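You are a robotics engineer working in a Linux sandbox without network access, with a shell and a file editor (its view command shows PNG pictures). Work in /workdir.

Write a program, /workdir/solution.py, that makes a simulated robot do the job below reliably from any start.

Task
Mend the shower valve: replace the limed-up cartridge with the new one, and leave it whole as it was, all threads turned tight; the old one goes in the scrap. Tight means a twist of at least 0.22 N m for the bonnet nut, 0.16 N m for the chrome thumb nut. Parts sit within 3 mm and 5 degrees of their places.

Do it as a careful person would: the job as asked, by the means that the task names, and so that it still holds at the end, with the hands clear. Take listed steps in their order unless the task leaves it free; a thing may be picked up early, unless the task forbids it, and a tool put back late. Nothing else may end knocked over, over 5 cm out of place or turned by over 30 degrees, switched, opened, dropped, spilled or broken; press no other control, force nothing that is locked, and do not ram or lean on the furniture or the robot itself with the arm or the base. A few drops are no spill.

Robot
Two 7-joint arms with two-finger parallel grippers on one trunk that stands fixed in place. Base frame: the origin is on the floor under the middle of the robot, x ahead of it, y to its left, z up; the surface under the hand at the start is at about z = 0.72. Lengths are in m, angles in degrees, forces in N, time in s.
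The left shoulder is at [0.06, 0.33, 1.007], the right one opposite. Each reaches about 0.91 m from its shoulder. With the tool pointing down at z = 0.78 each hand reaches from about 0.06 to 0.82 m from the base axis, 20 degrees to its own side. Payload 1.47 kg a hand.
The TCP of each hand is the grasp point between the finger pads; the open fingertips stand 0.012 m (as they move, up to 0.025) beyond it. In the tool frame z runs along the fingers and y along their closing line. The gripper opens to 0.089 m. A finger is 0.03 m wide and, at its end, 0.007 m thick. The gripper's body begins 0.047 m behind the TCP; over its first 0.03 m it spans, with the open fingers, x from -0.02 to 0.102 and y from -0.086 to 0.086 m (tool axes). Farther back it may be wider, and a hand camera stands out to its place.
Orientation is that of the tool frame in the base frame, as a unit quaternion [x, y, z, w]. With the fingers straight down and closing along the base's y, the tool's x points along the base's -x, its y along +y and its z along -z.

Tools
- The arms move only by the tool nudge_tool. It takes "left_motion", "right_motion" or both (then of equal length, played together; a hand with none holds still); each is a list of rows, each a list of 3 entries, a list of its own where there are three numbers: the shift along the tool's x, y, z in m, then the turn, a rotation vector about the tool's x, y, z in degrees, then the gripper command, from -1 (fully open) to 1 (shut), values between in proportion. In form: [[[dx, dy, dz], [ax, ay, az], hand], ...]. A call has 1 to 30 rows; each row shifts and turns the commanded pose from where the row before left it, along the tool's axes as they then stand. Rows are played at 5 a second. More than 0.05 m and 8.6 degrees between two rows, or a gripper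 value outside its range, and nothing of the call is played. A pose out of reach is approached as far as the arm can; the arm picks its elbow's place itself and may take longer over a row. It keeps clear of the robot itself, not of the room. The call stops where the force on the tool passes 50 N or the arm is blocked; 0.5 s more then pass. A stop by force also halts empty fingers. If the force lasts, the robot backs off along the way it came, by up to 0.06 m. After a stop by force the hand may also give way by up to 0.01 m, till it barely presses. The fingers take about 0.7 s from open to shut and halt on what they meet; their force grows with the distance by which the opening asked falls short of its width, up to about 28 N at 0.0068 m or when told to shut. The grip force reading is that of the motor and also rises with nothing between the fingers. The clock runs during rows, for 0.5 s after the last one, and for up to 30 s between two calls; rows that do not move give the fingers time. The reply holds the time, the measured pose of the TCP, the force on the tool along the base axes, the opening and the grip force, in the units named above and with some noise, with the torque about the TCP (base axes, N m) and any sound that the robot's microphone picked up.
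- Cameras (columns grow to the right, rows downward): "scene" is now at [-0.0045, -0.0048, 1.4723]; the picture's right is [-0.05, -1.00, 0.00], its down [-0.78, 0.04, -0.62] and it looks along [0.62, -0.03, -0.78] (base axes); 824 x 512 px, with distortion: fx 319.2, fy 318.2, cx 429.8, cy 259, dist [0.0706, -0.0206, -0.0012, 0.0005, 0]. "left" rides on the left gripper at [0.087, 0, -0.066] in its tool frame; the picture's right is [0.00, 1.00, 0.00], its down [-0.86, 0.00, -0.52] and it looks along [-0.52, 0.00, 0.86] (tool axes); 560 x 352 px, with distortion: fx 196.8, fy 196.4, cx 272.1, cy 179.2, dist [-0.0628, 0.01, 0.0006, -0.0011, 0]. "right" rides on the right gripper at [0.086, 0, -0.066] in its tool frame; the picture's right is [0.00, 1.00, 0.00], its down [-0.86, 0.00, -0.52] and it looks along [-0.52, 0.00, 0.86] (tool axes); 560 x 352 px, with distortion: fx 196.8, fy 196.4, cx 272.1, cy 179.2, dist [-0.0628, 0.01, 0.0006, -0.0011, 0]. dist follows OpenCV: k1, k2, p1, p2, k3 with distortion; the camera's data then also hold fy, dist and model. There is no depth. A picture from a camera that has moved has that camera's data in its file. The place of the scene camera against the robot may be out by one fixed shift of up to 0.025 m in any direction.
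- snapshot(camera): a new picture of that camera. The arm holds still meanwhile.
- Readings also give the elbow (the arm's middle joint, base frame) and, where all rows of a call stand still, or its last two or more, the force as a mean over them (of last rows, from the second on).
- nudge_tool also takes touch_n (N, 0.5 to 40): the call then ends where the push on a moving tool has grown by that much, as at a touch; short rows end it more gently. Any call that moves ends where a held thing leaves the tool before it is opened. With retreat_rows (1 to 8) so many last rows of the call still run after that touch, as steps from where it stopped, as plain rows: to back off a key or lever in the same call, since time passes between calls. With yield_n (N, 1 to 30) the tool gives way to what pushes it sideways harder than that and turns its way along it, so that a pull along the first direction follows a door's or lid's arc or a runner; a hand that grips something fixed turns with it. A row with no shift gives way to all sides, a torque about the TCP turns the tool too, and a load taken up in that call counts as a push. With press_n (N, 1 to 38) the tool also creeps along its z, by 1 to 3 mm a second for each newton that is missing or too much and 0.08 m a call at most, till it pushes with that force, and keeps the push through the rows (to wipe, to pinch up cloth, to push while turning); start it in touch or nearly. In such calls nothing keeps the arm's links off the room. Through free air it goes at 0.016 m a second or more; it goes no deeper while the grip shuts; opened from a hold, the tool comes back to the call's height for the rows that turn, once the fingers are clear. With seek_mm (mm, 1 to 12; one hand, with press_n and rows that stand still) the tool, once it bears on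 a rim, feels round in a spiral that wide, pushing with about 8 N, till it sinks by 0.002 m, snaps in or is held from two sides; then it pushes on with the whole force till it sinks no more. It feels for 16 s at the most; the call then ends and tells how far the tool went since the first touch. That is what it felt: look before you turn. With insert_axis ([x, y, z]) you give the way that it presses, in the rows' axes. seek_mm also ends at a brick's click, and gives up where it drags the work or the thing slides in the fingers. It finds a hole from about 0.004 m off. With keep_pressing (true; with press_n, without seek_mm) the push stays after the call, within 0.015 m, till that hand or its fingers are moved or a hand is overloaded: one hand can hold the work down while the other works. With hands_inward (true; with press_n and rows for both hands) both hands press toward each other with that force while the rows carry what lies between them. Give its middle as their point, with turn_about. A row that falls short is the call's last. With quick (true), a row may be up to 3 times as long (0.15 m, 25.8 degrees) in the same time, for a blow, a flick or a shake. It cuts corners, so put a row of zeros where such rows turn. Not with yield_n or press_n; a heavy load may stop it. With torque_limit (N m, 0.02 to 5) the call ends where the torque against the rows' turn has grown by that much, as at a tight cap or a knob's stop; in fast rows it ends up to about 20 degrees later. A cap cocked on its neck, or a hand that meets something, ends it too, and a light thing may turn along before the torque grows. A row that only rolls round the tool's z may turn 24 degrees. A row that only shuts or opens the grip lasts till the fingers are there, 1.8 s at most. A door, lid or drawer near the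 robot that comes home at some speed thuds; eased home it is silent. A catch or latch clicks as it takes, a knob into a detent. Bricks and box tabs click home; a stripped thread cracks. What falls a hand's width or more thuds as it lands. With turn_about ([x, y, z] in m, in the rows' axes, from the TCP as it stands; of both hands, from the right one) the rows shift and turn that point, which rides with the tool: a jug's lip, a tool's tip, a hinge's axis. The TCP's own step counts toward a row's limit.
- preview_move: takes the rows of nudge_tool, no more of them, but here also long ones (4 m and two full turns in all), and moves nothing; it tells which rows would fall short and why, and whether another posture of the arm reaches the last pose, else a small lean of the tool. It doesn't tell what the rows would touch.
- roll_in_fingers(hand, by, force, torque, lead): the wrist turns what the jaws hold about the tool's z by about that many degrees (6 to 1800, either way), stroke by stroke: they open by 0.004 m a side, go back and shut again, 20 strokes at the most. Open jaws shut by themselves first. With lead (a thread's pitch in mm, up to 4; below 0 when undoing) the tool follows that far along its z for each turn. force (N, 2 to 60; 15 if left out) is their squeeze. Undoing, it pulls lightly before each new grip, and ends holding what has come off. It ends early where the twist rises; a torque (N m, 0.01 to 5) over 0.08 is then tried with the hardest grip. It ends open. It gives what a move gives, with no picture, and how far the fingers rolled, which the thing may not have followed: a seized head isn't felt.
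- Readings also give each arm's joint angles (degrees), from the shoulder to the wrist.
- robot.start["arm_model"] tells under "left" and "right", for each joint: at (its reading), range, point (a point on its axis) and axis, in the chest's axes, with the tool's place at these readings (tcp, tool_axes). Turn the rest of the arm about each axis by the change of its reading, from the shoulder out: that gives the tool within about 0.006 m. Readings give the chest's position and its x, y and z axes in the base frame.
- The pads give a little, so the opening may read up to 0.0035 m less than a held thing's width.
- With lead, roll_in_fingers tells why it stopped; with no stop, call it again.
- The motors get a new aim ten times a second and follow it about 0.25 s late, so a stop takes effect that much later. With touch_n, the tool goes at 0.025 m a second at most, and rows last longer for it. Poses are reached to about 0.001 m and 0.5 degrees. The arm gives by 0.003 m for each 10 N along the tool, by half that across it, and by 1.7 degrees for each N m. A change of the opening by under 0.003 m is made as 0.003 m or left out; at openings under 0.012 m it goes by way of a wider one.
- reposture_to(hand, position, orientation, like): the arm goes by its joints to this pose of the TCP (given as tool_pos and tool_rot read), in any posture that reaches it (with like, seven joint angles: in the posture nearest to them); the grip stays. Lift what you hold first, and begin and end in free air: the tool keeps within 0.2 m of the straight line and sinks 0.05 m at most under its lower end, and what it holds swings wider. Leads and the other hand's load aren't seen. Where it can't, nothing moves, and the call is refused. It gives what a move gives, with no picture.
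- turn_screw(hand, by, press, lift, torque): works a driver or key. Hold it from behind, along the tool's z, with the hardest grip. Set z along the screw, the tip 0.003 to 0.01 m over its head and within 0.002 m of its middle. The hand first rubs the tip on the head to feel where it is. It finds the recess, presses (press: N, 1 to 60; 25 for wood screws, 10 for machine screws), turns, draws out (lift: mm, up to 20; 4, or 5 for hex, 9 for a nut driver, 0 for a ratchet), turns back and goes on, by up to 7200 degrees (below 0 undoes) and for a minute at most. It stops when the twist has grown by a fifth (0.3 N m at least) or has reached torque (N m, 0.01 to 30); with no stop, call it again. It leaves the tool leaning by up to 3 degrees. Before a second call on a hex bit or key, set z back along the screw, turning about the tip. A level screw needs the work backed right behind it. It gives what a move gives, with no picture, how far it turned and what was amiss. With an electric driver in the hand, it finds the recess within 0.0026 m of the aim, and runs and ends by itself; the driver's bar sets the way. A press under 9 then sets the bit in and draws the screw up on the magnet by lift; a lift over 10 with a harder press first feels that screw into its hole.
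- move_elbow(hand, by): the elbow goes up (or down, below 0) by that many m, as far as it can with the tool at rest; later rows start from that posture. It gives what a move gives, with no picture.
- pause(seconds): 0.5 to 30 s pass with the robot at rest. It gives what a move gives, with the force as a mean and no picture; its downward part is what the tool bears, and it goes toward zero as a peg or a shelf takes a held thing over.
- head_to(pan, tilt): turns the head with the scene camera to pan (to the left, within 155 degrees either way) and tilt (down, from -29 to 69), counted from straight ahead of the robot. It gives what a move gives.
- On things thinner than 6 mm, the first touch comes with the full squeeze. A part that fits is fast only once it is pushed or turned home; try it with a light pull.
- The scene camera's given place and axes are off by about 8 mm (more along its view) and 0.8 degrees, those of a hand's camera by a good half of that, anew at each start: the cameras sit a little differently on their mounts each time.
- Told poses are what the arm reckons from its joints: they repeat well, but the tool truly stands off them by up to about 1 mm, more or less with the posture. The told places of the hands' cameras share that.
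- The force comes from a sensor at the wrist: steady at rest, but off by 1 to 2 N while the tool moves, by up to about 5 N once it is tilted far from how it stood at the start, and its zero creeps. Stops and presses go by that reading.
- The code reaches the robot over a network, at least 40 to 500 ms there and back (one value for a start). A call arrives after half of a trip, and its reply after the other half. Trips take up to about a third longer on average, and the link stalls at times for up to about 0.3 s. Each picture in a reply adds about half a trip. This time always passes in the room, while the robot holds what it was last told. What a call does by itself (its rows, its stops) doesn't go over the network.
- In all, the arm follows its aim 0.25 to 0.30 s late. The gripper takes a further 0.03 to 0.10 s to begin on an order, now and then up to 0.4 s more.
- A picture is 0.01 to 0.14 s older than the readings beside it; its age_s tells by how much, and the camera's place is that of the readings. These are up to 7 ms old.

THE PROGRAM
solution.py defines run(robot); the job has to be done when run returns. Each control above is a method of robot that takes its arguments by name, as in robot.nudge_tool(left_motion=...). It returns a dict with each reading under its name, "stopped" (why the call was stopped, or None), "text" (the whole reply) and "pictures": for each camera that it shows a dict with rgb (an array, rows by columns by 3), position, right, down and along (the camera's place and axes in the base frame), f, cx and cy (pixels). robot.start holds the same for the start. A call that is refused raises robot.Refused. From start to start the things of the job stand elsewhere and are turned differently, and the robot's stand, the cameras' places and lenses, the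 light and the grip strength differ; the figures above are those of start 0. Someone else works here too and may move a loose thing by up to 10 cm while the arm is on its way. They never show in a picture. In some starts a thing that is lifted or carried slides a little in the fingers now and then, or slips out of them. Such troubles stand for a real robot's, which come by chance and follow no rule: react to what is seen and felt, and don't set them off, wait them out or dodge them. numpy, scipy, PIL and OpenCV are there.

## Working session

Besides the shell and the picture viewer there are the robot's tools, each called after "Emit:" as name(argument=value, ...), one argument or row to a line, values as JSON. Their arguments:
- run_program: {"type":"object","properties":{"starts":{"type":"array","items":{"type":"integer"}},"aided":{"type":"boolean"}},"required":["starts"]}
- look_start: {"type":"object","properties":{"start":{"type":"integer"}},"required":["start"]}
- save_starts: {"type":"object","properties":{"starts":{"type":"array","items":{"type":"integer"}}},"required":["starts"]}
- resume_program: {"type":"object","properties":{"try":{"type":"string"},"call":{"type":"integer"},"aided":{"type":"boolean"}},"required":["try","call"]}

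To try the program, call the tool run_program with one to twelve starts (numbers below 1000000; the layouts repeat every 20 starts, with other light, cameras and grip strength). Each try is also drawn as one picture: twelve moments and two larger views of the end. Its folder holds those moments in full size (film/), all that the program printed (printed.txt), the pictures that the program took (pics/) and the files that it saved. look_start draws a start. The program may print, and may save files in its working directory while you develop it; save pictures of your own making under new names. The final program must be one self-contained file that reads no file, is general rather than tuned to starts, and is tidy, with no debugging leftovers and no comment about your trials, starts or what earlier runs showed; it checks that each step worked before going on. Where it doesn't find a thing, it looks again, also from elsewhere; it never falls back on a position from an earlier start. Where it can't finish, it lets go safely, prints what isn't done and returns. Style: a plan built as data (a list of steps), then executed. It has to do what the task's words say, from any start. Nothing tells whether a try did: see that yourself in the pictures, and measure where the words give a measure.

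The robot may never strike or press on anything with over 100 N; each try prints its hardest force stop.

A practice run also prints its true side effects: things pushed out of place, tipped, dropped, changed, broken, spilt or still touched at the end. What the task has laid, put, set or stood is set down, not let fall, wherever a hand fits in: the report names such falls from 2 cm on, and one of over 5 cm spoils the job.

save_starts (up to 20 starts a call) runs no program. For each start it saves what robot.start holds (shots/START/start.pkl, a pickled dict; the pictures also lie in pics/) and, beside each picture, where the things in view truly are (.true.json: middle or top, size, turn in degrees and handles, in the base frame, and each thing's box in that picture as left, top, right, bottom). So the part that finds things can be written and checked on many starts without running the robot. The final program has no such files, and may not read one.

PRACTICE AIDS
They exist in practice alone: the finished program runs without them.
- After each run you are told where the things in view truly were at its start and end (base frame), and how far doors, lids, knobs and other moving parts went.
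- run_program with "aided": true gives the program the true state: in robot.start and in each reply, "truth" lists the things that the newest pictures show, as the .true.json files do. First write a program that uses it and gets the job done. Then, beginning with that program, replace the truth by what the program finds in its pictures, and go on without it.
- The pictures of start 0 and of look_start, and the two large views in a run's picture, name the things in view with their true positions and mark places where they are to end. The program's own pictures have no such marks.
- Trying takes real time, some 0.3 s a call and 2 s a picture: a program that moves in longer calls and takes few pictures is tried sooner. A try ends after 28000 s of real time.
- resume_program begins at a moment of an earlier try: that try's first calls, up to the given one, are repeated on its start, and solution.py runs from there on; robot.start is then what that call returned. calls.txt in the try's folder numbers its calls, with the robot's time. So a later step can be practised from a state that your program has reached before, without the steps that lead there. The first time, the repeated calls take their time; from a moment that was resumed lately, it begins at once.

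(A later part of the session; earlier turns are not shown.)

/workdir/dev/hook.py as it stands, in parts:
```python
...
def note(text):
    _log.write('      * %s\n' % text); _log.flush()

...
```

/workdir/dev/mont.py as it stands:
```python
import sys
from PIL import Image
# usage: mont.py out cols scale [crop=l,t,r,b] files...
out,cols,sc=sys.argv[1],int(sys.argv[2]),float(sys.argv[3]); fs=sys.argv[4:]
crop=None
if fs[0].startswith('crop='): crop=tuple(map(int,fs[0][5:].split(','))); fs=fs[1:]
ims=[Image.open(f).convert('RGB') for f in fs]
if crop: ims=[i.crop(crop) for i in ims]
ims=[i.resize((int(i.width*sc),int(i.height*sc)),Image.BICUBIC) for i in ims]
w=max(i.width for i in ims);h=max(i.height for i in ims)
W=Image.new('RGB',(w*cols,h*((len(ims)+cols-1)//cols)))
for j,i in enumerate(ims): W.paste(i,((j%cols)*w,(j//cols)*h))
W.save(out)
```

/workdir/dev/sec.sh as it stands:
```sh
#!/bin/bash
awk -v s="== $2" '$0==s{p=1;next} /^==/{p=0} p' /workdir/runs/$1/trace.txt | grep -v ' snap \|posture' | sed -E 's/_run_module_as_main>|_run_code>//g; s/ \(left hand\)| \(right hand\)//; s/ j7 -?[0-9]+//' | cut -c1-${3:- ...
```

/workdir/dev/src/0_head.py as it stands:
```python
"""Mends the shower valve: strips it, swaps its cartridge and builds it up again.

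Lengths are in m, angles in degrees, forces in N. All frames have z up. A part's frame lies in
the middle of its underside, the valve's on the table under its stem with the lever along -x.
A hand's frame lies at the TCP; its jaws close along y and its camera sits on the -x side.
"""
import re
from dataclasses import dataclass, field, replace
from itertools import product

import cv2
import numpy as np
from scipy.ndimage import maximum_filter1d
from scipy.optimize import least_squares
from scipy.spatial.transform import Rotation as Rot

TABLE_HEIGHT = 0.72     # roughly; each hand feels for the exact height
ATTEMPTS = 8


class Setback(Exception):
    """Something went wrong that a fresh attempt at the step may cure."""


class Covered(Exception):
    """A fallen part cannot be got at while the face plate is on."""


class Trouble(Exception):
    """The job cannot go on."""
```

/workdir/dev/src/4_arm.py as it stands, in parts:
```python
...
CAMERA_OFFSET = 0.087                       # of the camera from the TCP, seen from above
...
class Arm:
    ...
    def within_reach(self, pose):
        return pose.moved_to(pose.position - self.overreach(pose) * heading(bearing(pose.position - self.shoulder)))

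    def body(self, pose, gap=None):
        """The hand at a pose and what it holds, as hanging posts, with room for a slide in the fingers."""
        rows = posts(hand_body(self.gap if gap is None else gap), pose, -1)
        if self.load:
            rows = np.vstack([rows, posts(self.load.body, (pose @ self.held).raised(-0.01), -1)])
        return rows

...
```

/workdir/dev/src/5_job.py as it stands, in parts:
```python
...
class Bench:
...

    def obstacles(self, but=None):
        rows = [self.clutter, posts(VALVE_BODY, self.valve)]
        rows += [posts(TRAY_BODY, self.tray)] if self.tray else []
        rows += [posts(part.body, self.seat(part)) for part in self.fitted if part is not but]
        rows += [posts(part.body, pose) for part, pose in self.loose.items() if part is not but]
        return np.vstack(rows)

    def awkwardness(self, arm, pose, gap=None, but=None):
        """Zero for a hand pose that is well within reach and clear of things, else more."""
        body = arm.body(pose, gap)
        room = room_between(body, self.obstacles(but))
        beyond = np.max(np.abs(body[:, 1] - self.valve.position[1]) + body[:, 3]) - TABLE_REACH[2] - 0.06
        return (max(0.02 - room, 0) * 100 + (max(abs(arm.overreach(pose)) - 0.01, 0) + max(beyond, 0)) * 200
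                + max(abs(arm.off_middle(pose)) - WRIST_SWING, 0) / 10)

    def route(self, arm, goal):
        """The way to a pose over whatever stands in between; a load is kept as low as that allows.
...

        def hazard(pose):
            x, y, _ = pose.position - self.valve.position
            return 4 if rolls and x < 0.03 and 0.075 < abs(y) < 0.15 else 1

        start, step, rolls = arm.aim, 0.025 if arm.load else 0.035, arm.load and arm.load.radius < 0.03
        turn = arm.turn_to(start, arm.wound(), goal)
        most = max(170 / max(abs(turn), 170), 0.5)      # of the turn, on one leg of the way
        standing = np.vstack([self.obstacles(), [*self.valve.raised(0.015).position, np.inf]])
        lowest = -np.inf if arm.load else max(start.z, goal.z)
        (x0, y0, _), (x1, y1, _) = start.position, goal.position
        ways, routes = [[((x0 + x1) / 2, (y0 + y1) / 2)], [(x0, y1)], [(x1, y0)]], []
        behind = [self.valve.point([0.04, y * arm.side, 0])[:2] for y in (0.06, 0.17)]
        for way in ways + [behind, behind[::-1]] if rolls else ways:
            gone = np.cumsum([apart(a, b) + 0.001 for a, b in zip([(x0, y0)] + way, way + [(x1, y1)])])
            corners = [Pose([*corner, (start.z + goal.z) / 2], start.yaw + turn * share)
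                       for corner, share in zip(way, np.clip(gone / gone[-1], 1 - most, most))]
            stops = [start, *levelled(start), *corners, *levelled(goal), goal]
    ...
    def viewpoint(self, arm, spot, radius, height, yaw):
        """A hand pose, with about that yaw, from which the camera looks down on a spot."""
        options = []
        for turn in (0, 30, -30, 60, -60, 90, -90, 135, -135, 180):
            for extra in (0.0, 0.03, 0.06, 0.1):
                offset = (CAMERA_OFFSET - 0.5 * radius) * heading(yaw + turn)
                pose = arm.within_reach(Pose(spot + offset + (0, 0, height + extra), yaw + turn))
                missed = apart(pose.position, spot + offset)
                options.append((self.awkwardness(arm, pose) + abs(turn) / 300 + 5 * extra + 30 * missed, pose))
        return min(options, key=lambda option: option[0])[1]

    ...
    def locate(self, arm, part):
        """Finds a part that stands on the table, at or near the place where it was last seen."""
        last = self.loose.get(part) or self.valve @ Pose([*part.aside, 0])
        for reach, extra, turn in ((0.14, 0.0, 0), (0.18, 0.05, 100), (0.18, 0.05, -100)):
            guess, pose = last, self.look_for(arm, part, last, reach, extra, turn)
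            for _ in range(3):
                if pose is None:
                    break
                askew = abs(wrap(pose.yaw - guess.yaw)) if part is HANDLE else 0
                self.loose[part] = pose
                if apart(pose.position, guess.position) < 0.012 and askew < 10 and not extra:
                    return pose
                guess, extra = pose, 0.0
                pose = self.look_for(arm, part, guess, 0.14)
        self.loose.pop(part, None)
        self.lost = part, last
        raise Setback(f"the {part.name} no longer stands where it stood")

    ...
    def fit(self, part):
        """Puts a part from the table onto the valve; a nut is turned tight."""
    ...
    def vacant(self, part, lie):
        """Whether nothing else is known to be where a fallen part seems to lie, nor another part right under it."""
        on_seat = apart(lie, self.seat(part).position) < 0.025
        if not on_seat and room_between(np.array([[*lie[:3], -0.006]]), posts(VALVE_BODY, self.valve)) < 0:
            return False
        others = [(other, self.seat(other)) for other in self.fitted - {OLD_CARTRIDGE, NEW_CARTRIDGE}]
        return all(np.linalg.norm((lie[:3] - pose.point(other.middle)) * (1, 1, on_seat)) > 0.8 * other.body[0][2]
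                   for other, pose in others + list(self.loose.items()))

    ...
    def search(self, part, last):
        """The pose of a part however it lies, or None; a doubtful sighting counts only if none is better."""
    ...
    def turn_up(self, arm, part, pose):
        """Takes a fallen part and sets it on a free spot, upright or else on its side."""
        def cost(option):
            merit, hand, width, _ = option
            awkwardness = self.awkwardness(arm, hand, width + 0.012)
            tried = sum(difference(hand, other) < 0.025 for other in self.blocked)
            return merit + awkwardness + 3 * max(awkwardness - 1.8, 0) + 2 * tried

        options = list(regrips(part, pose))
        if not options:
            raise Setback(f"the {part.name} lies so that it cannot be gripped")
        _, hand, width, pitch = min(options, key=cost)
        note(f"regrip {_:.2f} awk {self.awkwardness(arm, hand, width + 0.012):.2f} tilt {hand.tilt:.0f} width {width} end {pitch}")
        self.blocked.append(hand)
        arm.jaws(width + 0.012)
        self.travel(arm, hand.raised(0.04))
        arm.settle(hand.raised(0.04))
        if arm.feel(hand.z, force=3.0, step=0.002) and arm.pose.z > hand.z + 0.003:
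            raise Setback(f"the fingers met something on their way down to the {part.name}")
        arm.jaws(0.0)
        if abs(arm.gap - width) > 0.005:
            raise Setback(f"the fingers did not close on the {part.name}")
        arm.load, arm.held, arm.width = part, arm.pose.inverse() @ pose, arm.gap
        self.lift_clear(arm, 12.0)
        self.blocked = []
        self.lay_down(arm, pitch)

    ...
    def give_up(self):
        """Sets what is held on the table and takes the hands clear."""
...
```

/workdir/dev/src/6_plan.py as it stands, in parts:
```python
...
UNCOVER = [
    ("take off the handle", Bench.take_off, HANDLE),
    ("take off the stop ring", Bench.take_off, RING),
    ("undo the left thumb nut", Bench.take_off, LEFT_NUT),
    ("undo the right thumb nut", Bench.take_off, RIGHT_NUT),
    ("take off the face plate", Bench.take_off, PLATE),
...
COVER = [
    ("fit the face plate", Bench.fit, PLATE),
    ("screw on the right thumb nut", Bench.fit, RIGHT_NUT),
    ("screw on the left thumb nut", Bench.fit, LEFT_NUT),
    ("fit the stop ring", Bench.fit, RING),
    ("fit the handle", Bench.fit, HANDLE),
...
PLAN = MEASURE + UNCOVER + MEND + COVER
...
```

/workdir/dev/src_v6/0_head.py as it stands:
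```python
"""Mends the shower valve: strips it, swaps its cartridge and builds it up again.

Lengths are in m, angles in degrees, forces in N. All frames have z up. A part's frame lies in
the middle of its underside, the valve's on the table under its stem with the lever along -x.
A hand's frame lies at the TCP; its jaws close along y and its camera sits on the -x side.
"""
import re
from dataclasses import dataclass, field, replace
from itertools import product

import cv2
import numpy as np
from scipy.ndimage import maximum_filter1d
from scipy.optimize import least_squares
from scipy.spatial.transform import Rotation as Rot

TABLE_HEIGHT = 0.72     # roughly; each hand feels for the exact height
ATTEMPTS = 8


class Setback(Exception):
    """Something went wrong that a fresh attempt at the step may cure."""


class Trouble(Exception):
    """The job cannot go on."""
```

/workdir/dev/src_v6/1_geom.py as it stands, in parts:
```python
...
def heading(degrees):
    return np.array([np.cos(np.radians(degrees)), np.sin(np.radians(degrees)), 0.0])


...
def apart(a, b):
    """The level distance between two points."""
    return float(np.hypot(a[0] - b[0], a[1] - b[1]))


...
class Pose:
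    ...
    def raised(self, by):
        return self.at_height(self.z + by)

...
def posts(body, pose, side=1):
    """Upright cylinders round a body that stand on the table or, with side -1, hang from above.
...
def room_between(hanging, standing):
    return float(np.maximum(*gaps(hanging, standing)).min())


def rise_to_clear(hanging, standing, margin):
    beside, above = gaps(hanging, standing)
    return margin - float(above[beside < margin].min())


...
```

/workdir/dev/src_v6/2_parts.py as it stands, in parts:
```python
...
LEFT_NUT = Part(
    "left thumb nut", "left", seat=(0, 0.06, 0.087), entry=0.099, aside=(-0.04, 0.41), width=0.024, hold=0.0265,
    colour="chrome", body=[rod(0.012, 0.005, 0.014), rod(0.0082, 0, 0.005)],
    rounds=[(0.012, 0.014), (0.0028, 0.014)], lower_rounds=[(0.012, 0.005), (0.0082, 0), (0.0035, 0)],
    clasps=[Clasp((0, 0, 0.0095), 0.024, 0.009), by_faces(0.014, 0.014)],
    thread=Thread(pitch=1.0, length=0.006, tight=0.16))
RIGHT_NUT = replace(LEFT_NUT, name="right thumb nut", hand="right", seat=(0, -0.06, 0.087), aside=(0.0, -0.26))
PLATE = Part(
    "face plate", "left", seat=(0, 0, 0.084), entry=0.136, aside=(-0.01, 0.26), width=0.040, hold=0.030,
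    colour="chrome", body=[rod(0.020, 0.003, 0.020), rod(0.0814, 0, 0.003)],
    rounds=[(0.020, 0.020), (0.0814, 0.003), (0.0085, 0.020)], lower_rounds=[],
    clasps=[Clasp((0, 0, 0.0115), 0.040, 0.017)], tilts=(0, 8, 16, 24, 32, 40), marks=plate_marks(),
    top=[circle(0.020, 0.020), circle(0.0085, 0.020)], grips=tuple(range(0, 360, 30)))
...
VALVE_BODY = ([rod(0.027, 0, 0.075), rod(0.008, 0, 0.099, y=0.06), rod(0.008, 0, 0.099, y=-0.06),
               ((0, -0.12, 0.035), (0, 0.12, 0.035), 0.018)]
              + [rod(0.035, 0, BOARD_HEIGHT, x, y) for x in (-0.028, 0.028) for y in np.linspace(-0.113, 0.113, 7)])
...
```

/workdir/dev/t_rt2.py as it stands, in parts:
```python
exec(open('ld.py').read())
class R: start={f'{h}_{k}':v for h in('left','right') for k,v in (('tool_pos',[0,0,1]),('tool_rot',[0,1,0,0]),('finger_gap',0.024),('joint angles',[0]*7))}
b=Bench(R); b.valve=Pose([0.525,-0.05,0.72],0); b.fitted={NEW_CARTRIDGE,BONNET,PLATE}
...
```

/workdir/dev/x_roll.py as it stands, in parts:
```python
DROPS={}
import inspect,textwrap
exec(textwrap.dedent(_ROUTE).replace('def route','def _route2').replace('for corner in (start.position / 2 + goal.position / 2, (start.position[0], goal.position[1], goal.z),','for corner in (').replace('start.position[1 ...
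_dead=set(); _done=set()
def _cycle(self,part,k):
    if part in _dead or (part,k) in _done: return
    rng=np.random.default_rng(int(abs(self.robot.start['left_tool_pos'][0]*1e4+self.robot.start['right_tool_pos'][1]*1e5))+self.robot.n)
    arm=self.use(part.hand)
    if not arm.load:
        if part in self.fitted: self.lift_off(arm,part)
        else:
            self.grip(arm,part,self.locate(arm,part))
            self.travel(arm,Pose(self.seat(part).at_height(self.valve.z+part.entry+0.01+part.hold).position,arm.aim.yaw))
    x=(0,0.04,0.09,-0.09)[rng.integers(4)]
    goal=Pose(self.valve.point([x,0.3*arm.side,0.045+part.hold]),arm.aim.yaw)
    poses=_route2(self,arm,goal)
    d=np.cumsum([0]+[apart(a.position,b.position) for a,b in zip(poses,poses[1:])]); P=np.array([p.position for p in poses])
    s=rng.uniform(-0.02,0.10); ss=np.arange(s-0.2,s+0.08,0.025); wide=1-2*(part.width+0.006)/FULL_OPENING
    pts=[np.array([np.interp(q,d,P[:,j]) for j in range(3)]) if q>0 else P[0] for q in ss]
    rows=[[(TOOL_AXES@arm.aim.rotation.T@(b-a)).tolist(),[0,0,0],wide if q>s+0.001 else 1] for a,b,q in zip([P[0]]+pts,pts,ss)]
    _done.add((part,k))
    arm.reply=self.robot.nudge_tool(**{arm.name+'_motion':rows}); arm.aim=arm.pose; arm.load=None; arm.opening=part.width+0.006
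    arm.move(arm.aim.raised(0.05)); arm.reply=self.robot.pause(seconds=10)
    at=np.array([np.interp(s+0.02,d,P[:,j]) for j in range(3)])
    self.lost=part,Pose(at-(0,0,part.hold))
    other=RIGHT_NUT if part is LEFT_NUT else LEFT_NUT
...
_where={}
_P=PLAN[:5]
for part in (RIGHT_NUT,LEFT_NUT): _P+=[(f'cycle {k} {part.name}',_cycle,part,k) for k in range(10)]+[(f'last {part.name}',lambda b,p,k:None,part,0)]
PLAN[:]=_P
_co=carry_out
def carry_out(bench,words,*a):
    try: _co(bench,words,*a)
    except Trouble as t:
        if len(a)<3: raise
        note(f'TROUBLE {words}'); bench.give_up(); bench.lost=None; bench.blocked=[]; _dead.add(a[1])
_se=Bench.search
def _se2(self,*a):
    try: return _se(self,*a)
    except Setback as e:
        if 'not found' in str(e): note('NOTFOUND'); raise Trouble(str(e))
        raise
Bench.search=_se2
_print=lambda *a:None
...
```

```bash
cd /workdir/dev; f(){ ./sec.sh $1 "$2" 200 | grep 'regrip\|touch$\|PRINT\|guarded\|T chrome\|close.* 0\.[4-9].$' | sed -E 's/^ *//; s/PRINT [^:]*: /! /; s/ t[0-9]+ / /; s/[a-z_]+>//g; s/ Tz.* g ([0-9.]+).*/ g \1/' | cut -c1-100; }; f 039_start65 "plant right thumb nut" | head -52; echo; f 039_start62 "pick up what has fallen under it" | head -26; python3 mont.py /tmp/m.png 1 1 crop=0,600,1280,1000 ../runs/039_start65/film.png
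```

```text
T chrome thumb nut 0.623 0.010 0.733 y114 t91
* ! the right thumb nut slipped out of the fingers
T chrome thumb nut 0.626 0.004 0.732 y113 t90
* guarded 0.047
* guarded 0.047
* guarded 0.047
* guarded 0.082
* guarded 0.087
* guarded 0.082
* close [0.6239, 0.0035, 0.7312, 203.4304, 93.7791, -0.0] 0.41
* guarded 0.143
361 r feel p 0.6697 -0.1744 0.8737 e -0.1 0.2 84.7 F -0.3 0.0 0.4 g 0.0888
* ! the right hand met something on its way down
* guarded 0.047
* guarded 0.047
* guarded 0.047
* guarded 0.047
* guarded 0.047
* guarded 0.047
* guarded 0.043
* guarded 0.043
* guarded 0.043
* guarded 0.047
* guarded 0.047
* guarded 0.047
* guarded 0.047
* guarded 0.047
* guarded 0.047
* guarded 0.047
* guarded 0.047
* guarded 0.047
* guarded 0.049
* close [0.6224, 0.0029, 0.7324, 202.9182, 84.0857, -0.0] 0.45
* guarded 0.047
* guarded 0.047
* guarded 0.047
* guarded 0.047
* guarded 0.047
* guarded 0.082
* guarded 0.143
499 r feel p 0.6718 -0.1749 0.8764 e 0.1 0.1 84.8 F -0.4 0.3 0.3 g 0.0888
* ! the right hand met something on its way down
* guarded 0.047
* guarded 0.047
* guarded 0.047
* guarded 0.047
* guarded 0.047
* guarded 0.047
* guarded 0.104
* guarded 0.047
* guarded 0.047
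* guarded 0.047

* close [0.6213, -0.0802, 0.7465, 5.2157, 0.0, 0.0] 0.82
* regrip 0.78 awk 1.72 tilt 0 width 0.024 end 0.0
* guarded 0.033
621 r feel p 0.6219 -0.0802 0.7735 e -0.1 -0.1 -174.8 F 1.8 -0.4 0.9 g 0.0356
* ! the fingers met something on their way down to the left thumb nut
* close [0.6213, -0.0805, 0.7465, 6.7009, 0.0, 0.0] 0.84
* regrip 0.78 awk 1.71 tilt 0 width 0.024 end 0.0
* guarded 0.033
635 r feel p 0.6217 -0.0811 0.7735 e -0.0 -0.2 -173.3 F 2.1 -0.6 0.7 g 0.0360
* ! the fingers met something on their way down to the left thumb nut
* close [0.6212, -0.0805, 0.7467, 133.4504, 0.0, 0.0] 0.86
* regrip 1.07 awk 2.20 tilt 24 width 0.024 end -24.0
* guarded 0.028
647 r feel p 0.6192 -0.0809 0.8154 e 0.3 -23.7 -166.6 F 3.4 -0.6 -0.4 g 0.0364
* ! the right hand met something on its way down
* close [0.6213, -0.0805, 0.7471, 6.7319, 0.0, 0.0] 0.86
* regrip 0.78 awk 2.64 tilt 0 width 0.024 end 0.0
* guarded 0.032
663 r feel p 0.6217 -0.0811 0.7798 e -0.4 0.0 -128.0 F 2.3 -1.2 0.6 g 0.0356
* ! the fingers met something on their way down to the left thumb nut
* close [0.6212, -0.0805, 0.7464, 9.3192, 0.0, 0.0] 0.86
* regrip 0.78 awk 1.73 tilt 0 width 0.024 end 0.0
* guarded 0.033
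680 r feel p 0.6217 -0.0803 0.7735 e 0.4 0.1 -170.8 F 1.2 -1.0 2.6 g 0.0360
* ! the fingers met something on their way down to the left thumb nut
* close [0.6213, -0.0804, 0.7473, 94.9037, 0.0, -0.0] 0.86
```

View /tmp/m.png

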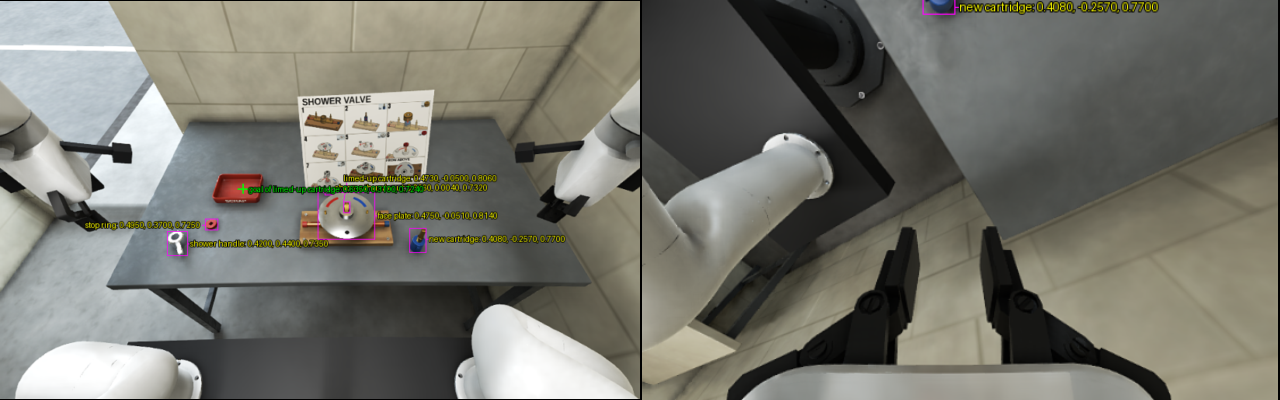

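```bash
cd /workdir/dev; f(){ ./sec.sh $1 "$2" 200 | grep 'regrip\|touch$\|T chrome\|close.* 0\.[4-9].$' | sed -E 's/^ *//; s/PRINT [^:]*: /! /; s/ t[0-9]+ / /; s/[a-z_]+>//g; s/ Tz.* g ([0-9.]+).*/ g \1/' | cut -c1-100; }; f 039_start65 "plant right thumb nut" | tail -n +7; echo; f 039_start62 "pick up what has fallen under it" | sed -n 16,19p; echo; f 039_start69 "screw on the right thumb nut" | head -14;  grep -n "def find_leaflet" -A26 src/3a_pictures.py; grep -h "T shower valve leaf" ../runs/039_start6[59]/trace.txt; for s in 60 61 62 63 64 69 71; do awk '/^==/{st=$0} /guarded/{c[st]++} END{for(k in c)printf "%s:%d; ",substr(k,4,22),c[k]; print ""}' ../runs/039_start$s/trace.txt; done
```

```text
551 r feel p 0.6724 -0.1211 0.8775 e -0.2 -0.2 87.9 F -0.6 0.1 0.6 g 0.0888
* close [0.6282, 0.0057, 0.7297, -6.9007, 0.0, -0.0] 0.40
* regrip 4.26 awk 4.39 tilt 44 width 0.024 end 54.0
590 r feel p 0.6264 -0.0009 0.7794 e 0.4 43.4 -177.1 F -0.1 1.0 2.4 g 0.0361
* close [0.6352, 0.0011, 0.7323, 2.8915, 101.0033, 0.0] 0.47
* close [0.6347, 0.0015, 0.7323, 2.4152, 98.7754, 0.0] 0.42
* close [0.6227, 0.0016, 0.7322, 203.6192, 81.4026, 0.0] 0.42
* close [0.622, 0.0036, 0.7325, 203.2633, 82.1568, 0.0] 0.52
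* close [0.4782, -0.1783, 0.7526, -0.1468, 0.0, -0.0] 0.48
732 r feel p 0.6710 -0.1767 0.8638 e -0.2 -0.1 84.3 F -0.7 0.4 0.4 g 0.0885
* close [0.6218, 0.0037, 0.7324, 202.3048, 79.628, 0.0] 0.47
* close [0.631, 0.0017, 0.7329, 292.2752, 50.0462, -0.0] 0.41
* close [0.6221, 0.0035, 0.7324, 203.9968, 81.8983, 0.0] 0.44
* close [0.4777, -0.1783, 0.7526, -1.7861, -0.0, -0.0] 0.50
* regrip 2.76 awk 3.92 tilt 45 width 0.024 end -28.0
906 r feel p 0.6078 0.0034 0.7875 e 19.3 41.3 -142.1 F -0.3 0.8 2.2 g 0.0356
* close [0.6222, 0.0038, 0.7323, 203.1172, 82.7267, 0.0] 0.56
* regrip 2.95 awk 3.72 tilt 45 width 0.024 end -28.0
1115 r feel p 0.6107 0.0043 0.7865 e 20.0 40.4 -141.4 F -0.9 0.3 2.1 g 0.0361

* close [0.6213, -0.0804, 0.7473, 94.9037, 0.0, -0.0] 0.86
* close [0.6213, -0.0805, 0.7473, 97.7207, 0.0, 0.0] 0.83
* close [0.6213, -0.0803, 0.7465, 1.9693, 0.0, 0.0] 0.83
* close [0.6212, -0.0806, 0.7461, 2.6424, 0.0, 0.0] 0.82

* close [0.3186, 0.0154, 0.7238, 4.4002, 180.0, -0.0] 0.44
* regrip 3.96 awk 1.53 tilt 12 width 0.024 end 68.0
184 r feel p 0.3100 0.0175 0.7473 e 0.2 -12.0 -10.8 F -0.5 -0.2 0.9 g 0.0355
T chrome thumb nut 0.319 0.016 0.727 y15 t180
T chrome thumb nut 0.470 0.080 0.745 y53 t0
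T chrome thumb nut 0.318 0.016 0.741 y15 t180
T chrome thumb nut 0.417 -0.336 0.779 y-92 t153
T chrome thumb nut 0.425 -0.321 0.769 y-50 t100
T chrome thumb nut 0.470 0.080 0.745 y53 t0
T chrome thumb nut 0.425 -0.321 0.746 y-50 t100
190 r feel p 0.4166 -0.3373 0.7462 e 0.8 67.9 -119.1 F -0.2 0.5 1.1 g 0.0245
T chrome thumb nut 0.426 -0.321 0.733 y-50 t100
T chrome thumb nut 0.421 -0.321 0.733 y-29 t90
T chrome thumb nut 0.470 0.080 0.745 y53 t0
213:def find_leaflet(view, valve):
214-    """The white leaflet that leans back behind the valve, as a set of cylinders."""
215-    cell = 0.005
216-    rgb, known, places = view.plan(valve.position, valve.z, 0.6, cell)
217-    local = valve.inverse().point(places)
218-    light = rgb.min(axis=-1)
219-    bare = np.median(light[known & (np.abs(local[..., 0]) < 0.1)])
220-    sight = (PLATE.seat[2] + PLATE.height) / (view.position[2] - places[..., 2:])
221-    off_plate = np.linalg.norm((places + sight * (view.position - places) - valve.position)[..., :2], axis=-1) > 0.095
222-    white = (light > 1.35 * bare) & known & off_plate & (local[..., 0] > 0.08) & (np.abs(local[..., 1]) < 0.45)
223-    white = cv2.morphologyEx(white.astype(np.uint8), cv2.MORPH_CLOSE, np.ones((3, 3)))
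224-    found = patches(white, places)
225-    if not found or len(found[0]) * cell ** 2 < 0.01:
226-        return np.zeros((0, 4))
227-    hull = cv2.convexHull(found[0][:, :2].astype(np.float32))
228-    grid = places[::4, ::4].reshape(-1, 3)
229-    inside = grid[[cv2.pointPolygonTest(hull, (float(x), float(y)), False) >= 0 for x, y, _ in grid]]
230-    return np.array([(x, y, z + min(0.27, 0.04 + 3 * (x - inside[inside[:, 1] == y, 0].min())), 0.015)
231-                     for x, y, z in inside])
232-
233-
234-def likely_places(view, part, near, floor, reach):
235-    """The places where a picture shows an upright part's circles and colour, the best first."""
236-    cell, score = 0.0008, 0.0
237-    for radius, z in reversed(part.rounds):
238-        rgb, known, places = view.plan(near, floor + z, reach + part.radius, cell)
239-        dx, dy = (cv2.Scharr(rgb, -1, 1 - k, k) / 32 for k in (0, 1))
        T shower valve leaflet 0.739 -0.121 0.853 y-87 t0
        T shower valve leaflet 0.742 -0.120 0.853 y-87 t0
        T shower valve leaflet 0.745 -0.120 0.853 y-86 t0

pick up what has falle:25; screw on the left thum:98; screw on the right thu:3; 
pick up what has falle:8; screw on the left thum:2; screw on the right thu:1; 
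screw on the left thum:1; 
pick up what has falle:1; 
screw on the left thum:1; screw on the right thu:9; 
screw on the left thum:1; screw on the right thu:1; 
```

```bash
cd /workdir/dev; python3 - <<'EOF'
def sub(p,old,new):
    s=open(p).read(); assert s.count(old)==1,(old,s.count(old)); open(p,'w').write(s.replace(old,new))
J='src/5_job.py'
sub(J,'''        options = []
        for turn in (0, 30, -30, 60, -60, 90, -90, 135, -135, 180):
            for extra in (0.0, 0.03, 0.06, 0.1):
                offset = (CAMERA_OFFSET - 0.5 * radius) * heading(yaw + turn)
                pose = arm.within_reach(Pose(spot + offset + (0, 0, height + extra), yaw + turn))
                missed = apart(pose.position, spot + offset)
                options.append((self.awkwardness(arm, pose) + abs(turn) / 300 + 5 * extra + 30 * missed, pose))
''','''        options, standing = [], self.obstacles(table=True)
        for turn, back in product((0, 30, -30, 60, -60, 90, -90, 135, -135, 180), (0, 0.04, 0.08)):
            place = spot + (CAMERA_OFFSET - 0.5 * radius) * heading(yaw + turn) + (-back, 0, height)
            pose = arm.within_reach(Pose(place, yaw + turn))
            rise = max(rise_to_clear(arm.body(pose), standing, 0.021), 0)
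            pose = arm.within_reach(pose.raised(rise))
            cost = abs(turn) / 300 + 5 * rise + 8 * back + 30 * apart(pose.position, place)
            options.append((cost + self.awkwardness(arm, pose), pose))
''')
sub(J,'''    def obstacles(self, but=None):
        rows = [self.clutter, posts(VALVE_BODY, self.valve)]
''','''    def obstacles(self, but=None, table=False):
        rows = [self.clutter, posts(VALVE_BODY, self.valve)]
        rows += [[*self.valve.raised(0.015).position, np.inf]] if table else []
''')
sub(J,'''        standing = np.vstack([self.obstacles(), [*self.valve.raised(0.015).position, np.inf]])
''','''        standing = self.obstacles(table=True)
''')
sub(J,"and arm.pose.z > hand.z + 0.003:","and arm.pose.z > hand.z + 0.0075:")
sub(J,'''            if pose is None:
                raise Setback(f"the {part.name} was not found")
''','''            pose = pose or self.search(*self.lost)
            if pose is None:
                raise Trouble(f"the {part.name} was not found")
''')
sub(J,'''        if not on_seat and room_between(np.array([[*lie[:3], -0.006]]), posts(VALVE_BODY, self.valve)) < 0:
''','''        solid = np.vstack([posts(VALVE_BODY, self.valve), self.clutter + (0.02, 0, -0.035, 0)])
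        if not on_seat and room_between(np.array([[*lie[:3], -0.006]]), solid) < 0:
''')
sub('src/0_head.py',"ATTEMPTS = 8","ATTEMPTS = 10")
s=open('x_roll.py').read()
s=s.replace(s[s.index('import inspect'):s.index('_dead=set()')],'')
s=s.replace("x=(0,0.04,0.09,-0.09)[rng.integers(4)]","x=0.0").replace("_route2(self,arm,goal)","self.route(arm,goal)").replace("rng.uniform(-0.02,0.10)","rng.uniform(0.035,0.16)")
s=s[:s.index('_P=PLAN[:5]')]+'''_P=PLAN[:5]
def _replate(b):
    if PLATE not in b.fitted: b.fit(PLATE)
UNCOVER[:]=UNCOVER[2:]; COVER[:]=[('fit the face plate',_replate)]; _P+=UNCOVER+COVER
for k in range(4):
    for part in (RIGHT_NUT,LEFT_NUT): _P+=[(f'cycle {k} {part.name}',_cycle,part,k),(f'after {k} {part.name}',lambda b,p,k:None,part,k)]
PLAN[:]=_P
_co=carry_out
def carry_out(bench,words,*a):
    if not _done and (words,*a) in UNCOVER: return
    try: _co(bench,words,*a)
    except Trouble as t:
        if not bench.lost: raise
        note(f'TROUBLE {words} {t}'); _dead.add(bench.lost[0]); bench.give_up(); bench.lost=None; bench.blocked=[]
_print=lambda *a:None
'''
open('x_roll2.py','w').write(s)
EOF
grep -n "self.clutter = " src/5_job.py; python3 t_rt2.py | head -1 | cut -c1-80; ./build.sh dev "$(cat x_roll2.py)"
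```

```text
14:        self.clutter = np.zeros((0, 4))     # the leaflet, and spots that turned out not to be free
149:        self.clutter = find_leaflet(view, self.valve)
160:        self.clutter = self.clutter + [*shift, 0]
320:            self.clutter = np.vstack([self.clutter, posts(part.body, pose)])
620:            self.clutter = np.vstack([self.clutter, posts(arm.load.body, arm.pose @ arm.held)])
left thumb nut 0.2s 0,6,11 0,6,13 1,6,13 3,6,13 4,6,13 4,8,12 4,10,12 4,12,12 4,
1908 ../solution.py
```

Emit:
run_program(
  starts=[85,89,91,92,93,94,95,96,97,98,99,81],
  aided=true,
)

```text
start 85: the program ran to its end; ended at 3854 s after 1149 calls; force stops 0; side effects: none; picture: runs/040_start85/film.png
truly, at the start (base frame, m): new cartridge middle [0.408, -0.257, 0.77], turned -103.0 degrees; face plate middle [0.475, -0.05, 0.814], turned -90.0 degrees; stop ring middle [0.475, -0.05, 0.83], turned -90.0 degrees; shower handle middle [0.455, -0.05, 0.85], turned -90.0 degrees; chrome thumb nut middle [0.475, 0.01, 0.814], turned -90.0 degrees; chrome thumb nut middle [0.475, -0.11, 0.814], turned -90.0 degrees; scrap top [0.635, 0.31, 0.724], turned -90.0 degrees; scrap tray middle [0.635, 0.31, 0.735], turned -90.0 degrees; shower valve leaflet middle [0.736, -0.121, 0.853], turned -87.0 degrees
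truly, at the end (base frame, m): new cartridge middle [0.408, -0.257, 0.77], turned -103.0 degrees; face plate middle [0.475, -0.051, 0.814], turned -90.0 degrees; stop ring middle [0.499, 0.399, 0.725], turned -94.0 degrees; shower handle middle [0.42, 0.441, 0.735], turned -60.0 degrees; chrome thumb nut middle [0.498, 0.369, 0.732], turned 85.0 degrees; chrome thumb nut middle [0.476, -0.331, 0.727], turned 27.0 degrees; scrap top [0.635, 0.31, 0.724], turned -90.0 degrees; shower valve leaflet middle [0.738, -0.12, 0.853], turned -87.0 degrees; scrap tray middle [0.635, 0.31, 0.735], turned -90.0 degrees

start 89: the program ran to its end; ended at 2497 s after 804 calls; force stops 0; side effects: none; picture: runs/040_start89/film.png
truly, at the start (base frame, m): new cartridge middle [0.735, -0.3, 0.77], turned 108.0 degrees; face plate middle [0.425, 0.0, 0.814], turned -90.0 degrees; shower handle middle [0.405, 0.0, 0.85], turned -90.0 degrees; chrome thumb nut middle [0.425, 0.06, 0.814], turned -90.0 degrees; chrome thumb nut middle [0.425, -0.06, 0.814], turned -90.0 degrees; scrap top [0.585, 0.36, 0.724], turned -90.0 degrees; shower valve leaflet middle [0.676, 0.034, 0.853], turned -81.0 degrees; scrap tray middle [0.585, 0.36, 0.735], turned -90.0 degrees
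truly, at the end (base frame, m): face plate middle [0.425, -0.001, 0.814], turned -90.0 degrees; stop ring middle [0.462, 0.42, 0.725], turned -30.0 degrees; shower handle middle [0.375, 0.483, 0.735], turned -30.0 degrees; chrome thumb nut middle [0.757, 0.299, 0.733], turned 16.0 degrees; chrome thumb nut middle [0.525, -0.247, 0.727], turned 113.0 degrees; limed-up cartridge middle [0.423, 0.0, 0.806], turned -90.0 degrees; scrap top [0.585, 0.36, 0.724], turned -90.0 degrees; shower valve leaflet middle [0.676, 0.034, 0.853], turned -81.0 degrees; scrap tray middle [0.585, 0.36, 0.735], turned -90.0 degrees

start 91: the program ran to its end; ended at 1366 s after 428 calls; force stops 0; side effects: valve nut1 on the floor; picture: runs/040_start91/film.png
truly, at the start (base frame, m): new cartridge middle [0.462, -0.355, 0.77], turned 125.0 degrees; face plate middle [0.475, 0.0, 0.814], turned -90.0 degrees; stop ring middle [0.475, 0.0, 0.83], turned -90.0 degrees; shower handle middle [0.455, 0.0, 0.85], turned -90.0 degrees; chrome thumb nut middle [0.475, 0.06, 0.814], turned -90.0 degrees; chrome thumb nut middle [0.475, -0.06, 0.814], turned -90.0 degrees; scrap top [0.635, 0.36, 0.724], turned -90.0 degrees; shower valve leaflet middle [0.719, -0.103, 0.853], turned -104.0 degrees; scrap tray middle [0.635, 0.36, 0.735], turned -90.0 degrees
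truly, at the end (base frame, m): new cartridge middle [0.462, -0.355, 0.77], turned 125.0 degrees; face plate middle [0.475, 0.0, 0.814], turned -90.0 degrees; stop ring middle [0.496, 0.419, 0.725], turned -90.0 degrees; shower handle middle [0.427, 0.483, 0.735], turned -30.0 degrees; bonnet nut middle [0.475, 0.0, 0.789], turned -90.0 degrees; chrome thumb nut middle [0.497, 0.252, 0.727], turned -110.0 degrees; limed-up cartridge middle [0.473, 0.0, 0.806], turned -90.0 degrees; scrap top [0.635, 0.36, 0.724], turned -90.0 degrees; scrap tray middle [0.635, 0.36, 0.735], turned -90.0 degrees; shower valve leaflet middle [0.719, -0.103, 0.853], turned -104.0 degrees

start 92: the program ran to its end; ended at 1764 s after 541 calls; force stops 0; side effects: none; picture: runs/040_start92/film.png
truly, at the start (base frame, m): new cartridge middle [0.54, -0.183, 0.77], turned 29.0 degrees; face plate middle [0.475, 0.0, 0.814], turned -90.0 degrees; stop ring middle [0.475, 0.0, 0.83], turned -90.0 degrees; shower handle middle [0.455, 0.0, 0.85], turned -90.0 degrees; chrome thumb nut middle [0.475, 0.06, 0.814], turned -90.0 degrees; chrome thumb nut middle [0.475, -0.06, 0.814], turned -90.0 degrees; scrap top [0.635, 0.36, 0.724], turned -90.0 degrees; scrap tray middle [0.635, 0.36, 0.735], turned -90.0 degrees
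truly, at the end (base frame, m): new cartridge middle [0.563, -0.201, 0.77], turned -28.0 degrees; face plate middle [0.475, -0.001, 0.814], turned -90.0 degrees; stop ring middle [0.496, 0.421, 0.725], turned -90.0 degrees; shower handle middle [0.423, 0.482, 0.735], turned -30.0 degrees; bonnet nut middle [0.475, 0.0, 0.789], turned -90.0 degrees; chrome thumb nut middle [0.453, -0.294, 0.727], turned -1.0 degrees; limed-up cartridge middle [0.473, 0.0, 0.806], turned -90.0 degrees; scrap top [0.636, 0.36, 0.724], turned -90.0 degrees; scrap tray middle [0.636, 0.36, 0.735], turned -90.0 degrees

start 93: the program ran to its end; ended at 3108 s after 1014 calls; force stops 0; side effects: none; picture: runs/040_start93/film.png
truly, at the start (base frame, m): new cartridge middle [0.505, -0.249, 0.77], turned 100.0 degrees; face plate middle [0.425, 0.0, 0.814], turned -90.0 degrees; shower handle middle [0.405, 0.0, 0.85], turned -90.0 degrees; chrome thumb nut middle [0.425, 0.06, 0.814], turned -90.0 degrees; chrome thumb nut middle [0.425, -0.06, 0.814], turned -90.0 degrees; scrap top [0.585, 0.36, 0.724], turned -90.0 degrees; scrap tray middle [0.585, 0.36, 0.735], turned -90.0 degrees; shower valve leaflet middle [0.706, -0.044, 0.853], turned -71.0 degrees
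truly, at the end (base frame, m): new cartridge middle [0.505, -0.249, 0.77], turned 100.0 degrees; face plate middle [0.425, 0.0, 0.814], turned -90.0 degrees; stop ring middle [0.449, 0.419, 0.725], turned -90.0 degrees; shower handle middle [0.376, 0.483, 0.735], turned -30.0 degrees; chrome thumb nut middle [0.366, -0.262, 0.727], turned -66.0 degrees; chrome thumb nut middle [0.698, 0.177, 0.732], turned 16.0 degrees; scrap top [0.585, 0.36, 0.724], turned -90.0 degrees; shower valve leaflet middle [0.706, -0.044, 0.853], turned -71.0 degrees; scrap tray middle [0.585, 0.36, 0.735], turned -90.0 degrees

start 94: the program ran to its end; ended at 2091 s after 656 calls; force stops 0; side effects: valve nut1 on the floor; picture: runs/040_start94/film.png
truly, at the start (base frame, m): new cartridge middle [0.491, -0.178, 0.77], turned 11.0 degrees; face plate middle [0.575, 0.0, 0.814], turned -90.0 degrees; shower handle middle [0.555, 0.0, 0.85], turned -90.0 degrees; chrome thumb nut middle [0.575, 0.06, 0.814], turned -90.0 degrees; chrome thumb nut middle [0.575, -0.06, 0.814], turned -90.0 degrees; scrap top [0.735, 0.36, 0.724], turned -90.0 degrees
truly, at the end (base frame, m): new cartridge middle [0.491, -0.178, 0.77], turned 11.0 degrees; face plate middle [0.576, 0.0, 0.814], turned -90.0 degrees; stop ring middle [0.596, 0.419, 0.725], turned -90.0 degrees; shower handle middle [0.515, 0.5, 0.735], turned -90.0 degrees; chrome thumb nut middle [0.524, 0.341, 0.727], turned 0.0 degrees; limed-up cartridge middle [0.573, 0.0, 0.806], turned -90.0 degrees; scrap top [0.738, 0.361, 0.724], turned -89.0 degrees; scrap tray middle [0.738, 0.361, 0.735], turned -89.0 degrees

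start 95: the program ran to its end; ended at 6199 s after 1934 calls; force stops 0; side effects: valve nut1 on the floor; valve scrap was pushed out of place; picture: runs/040_start95/film.png
truly, at the start (base frame, m): new cartridge middle [0.496, -0.22, 0.77], turned -170.0 degrees; face plate middle [0.475, 0.05, 0.814], turned -90.0 degrees; shower handle middle [0.455, 0.05, 0.85], turned -90.0 degrees; chrome thumb nut middle [0.475, 0.11, 0.814], turned -90.0 degrees; chrome thumb nut middle [0.475, -0.01, 0.814], turned -90.0 degrees; scrap top [0.635, 0.41, 0.724], turned -90.0 degrees; scrap tray middle [0.635, 0.41, 0.735], turned -90.0 degrees
truly, at the end (base frame, m):

start 96: the program ran to its end; ended at 2973 s after 946 calls; force stops 0; side effects: valve nut0 on the floor; picture: runs/040_start96/film.png
truly, at the start (base frame, m): new cartridge middle [0.602, -0.245, 0.77], turned -75.0 degrees; face plate middle [0.475, 0.0, 0.814], turned -90.0 degrees; shower handle middle [0.455, 0.0, 0.85], turned -90.0 degrees; chrome thumb nut middle [0.475, 0.06, 0.814], turned -90.0 degrees; chrome thumb nut middle [0.475, -0.06, 0.814], turned -90.0 degrees; scrap top [0.635, 0.36, 0.724], turned -90.0 degrees; scrap tray middle [0.635, 0.36, 0.735], turned -90.0 degrees
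truly, at the end (base frame, m): new cartridge middle [0.604, -0.246, 0.77], turned -77.0 degrees; face plate middle [0.475, 0.0, 0.814], turned -90.0 degrees; stop ring middle [0.496, 0.419, 0.725], turned -120.0 degrees; shower handle middle [0.425, 0.483, 0.735], turned -30.0 degrees; chrome thumb nut middle [0.581, -0.236, 0.733], turned -86.0 degrees; scrap top [0.635, 0.36, 0.724], turned -90.0 degrees; shower valve leaflet middle [0.87, 0.012, 0.853], turned -92.0 degrees; scrap tray middle [0.635, 0.36, 0.735], turned -90.0 degrees

start 97: the program ran to its end; ended at 6870 s after 2250 calls; force stops 0; side effects: none; picture: runs/040_start97/film.png
truly, at the start (base frame, m): new cartridge middle [0.629, -0.412, 0.77], turned -142.0 degrees; face plate middle [0.525, 0.0, 0.814], turned -90.0 degrees; stop ring middle [0.525, 0.0, 0.83], turned -90.0 degrees; shower handle middle [0.505, 0.0, 0.85], turned -90.0 degrees; chrome thumb nut middle [0.525, 0.06, 0.814], turned -90.0 degrees; chrome thumb nut middle [0.525, -0.06, 0.814], turned -90.0 degrees; scrap top [0.685, 0.36, 0.724], turned -90.0 degrees; scrap tray middle [0.685, 0.36, 0.735], turned -90.0 degrees
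truly, at the end (base frame, m): new cartridge middle [0.629, -0.412, 0.77], turned -142.0 degrees; face plate middle [0.525, 0.0, 0.814], turned -90.0 degrees; stop ring middle [0.546, 0.419, 0.725], turned -90.0 degrees; shower handle middle [0.467, 0.498, 0.735], turned -90.0 degrees; chrome thumb nut middle [0.546, 0.092, 0.75], turned 169.0 degrees; scrap top [0.685, 0.36, 0.724], turned -90.0 degrees; shower valve leaflet middle [0.832, -0.093, 0.853], turned -103.0 degrees; scrap tray middle [0.685, 0.36, 0.735], turned -90.0 degrees

start 98: the program ran to its end; ended at 1611 s after 465 calls; force stops 0; side effects: valve nut0 on the floor; picture: runs/040_start98/film.png
truly, at the start (base frame, m): new cartridge middle [0.583, -0.334, 0.77], turned -138.0 degrees; face plate middle [0.475, -0.05, 0.814], turned -90.0 degrees; shower handle middle [0.455, -0.05, 0.85], turned -90.0 degrees; chrome thumb nut middle [0.475, 0.01, 0.814], turned -90.0 degrees; chrome thumb nut middle [0.475, -0.11, 0.814], turned -90.0 degrees; scrap top [0.635, 0.31, 0.724], turned -90.0 degrees; scrap tray middle [0.635, 0.31, 0.735], turned -90.0 degrees
truly, at the end (base frame, m): new cartridge middle [0.583, -0.334, 0.77], turned -138.0 degrees; face plate middle [0.475, -0.05, 0.814], turned -90.0 degrees; stop ring middle [0.498, 0.369, 0.725], turned -90.0 degrees; shower handle middle [0.42, 0.441, 0.735], turned -60.0 degrees; chrome thumb nut middle [0.474, -0.46, 0.727], turned 19.0 degrees; limed-up cartridge middle [0.472, -0.05, 0.806], turned -90.0 degrees; scrap top [0.639, 0.312, 0.724], turned -89.0 degrees; shower valve leaflet middle [0.889, -0.095, 0.853], turned -92.0 degrees

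start 99: the program ran to its end; ended at 2167 s after 620 calls; force stops 0; side effects: valve nut1 on the floor; picture: runs/040_start99/film.png
truly, at the start (base frame, m): new cartridge middle [0.54, -0.177, 0.77], turned -157.0 degrees; face plate middle [0.425, 0.05, 0.814], turned -90.0 degrees; shower handle middle [0.405, 0.05, 0.85], turned -90.0 degrees; chrome thumb nut middle [0.425, 0.11, 0.814], turned -90.0 degrees; chrome thumb nut middle [0.425, -0.01, 0.814], turned -90.0 degrees; scrap top [0.585, 0.41, 0.724], turned -90.0 degrees
truly, at the end (base frame, m): new cartridge middle [0.54, -0.177, 0.77], turned -157.0 degrees; face plate middle [0.425, 0.05, 0.814], turned -91.0 degrees; stop ring middle [0.444, 0.471, 0.725], turned -90.0 degrees; shower handle middle [0.374, 0.567, 0.735], turned -150.0 degrees; chrome thumb nut middle [0.344, 0.371, 0.727], turned 123.0 degrees; limed-up cartridge middle [0.424, 0.05, 0.806], turned -90.0 degrees; scrap top [0.585, 0.41, 0.724], turned -90.0 degrees; scrap tray middle [0.585, 0.41, 0.735], turned -90.0 degrees

start 81: the program ran to its end; ended at 11137 s after 3829 calls; force stops 0; side effects: none; picture: runs/040_start81/film.png
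truly, at the start (base frame, m): new cartridge middle [0.62, -0.126, 0.77], turned 96.0 degrees; face plate middle [0.575, 0.05, 0.814], turned -90.0 degrees; stop ring middle [0.575, 0.05, 0.83], turned -90.0 degrees; shower handle middle [0.555, 0.05, 0.85], turned -90.0 degrees; chrome thumb nut middle [0.575, 0.11, 0.814], turned -90.0 degrees; chrome thumb nut middle [0.575, -0.01, 0.814], turned -90.0 degrees; scrap top [0.735, 0.41, 0.724], turned -90.0 degrees
truly, at the end (base frame, m):
```

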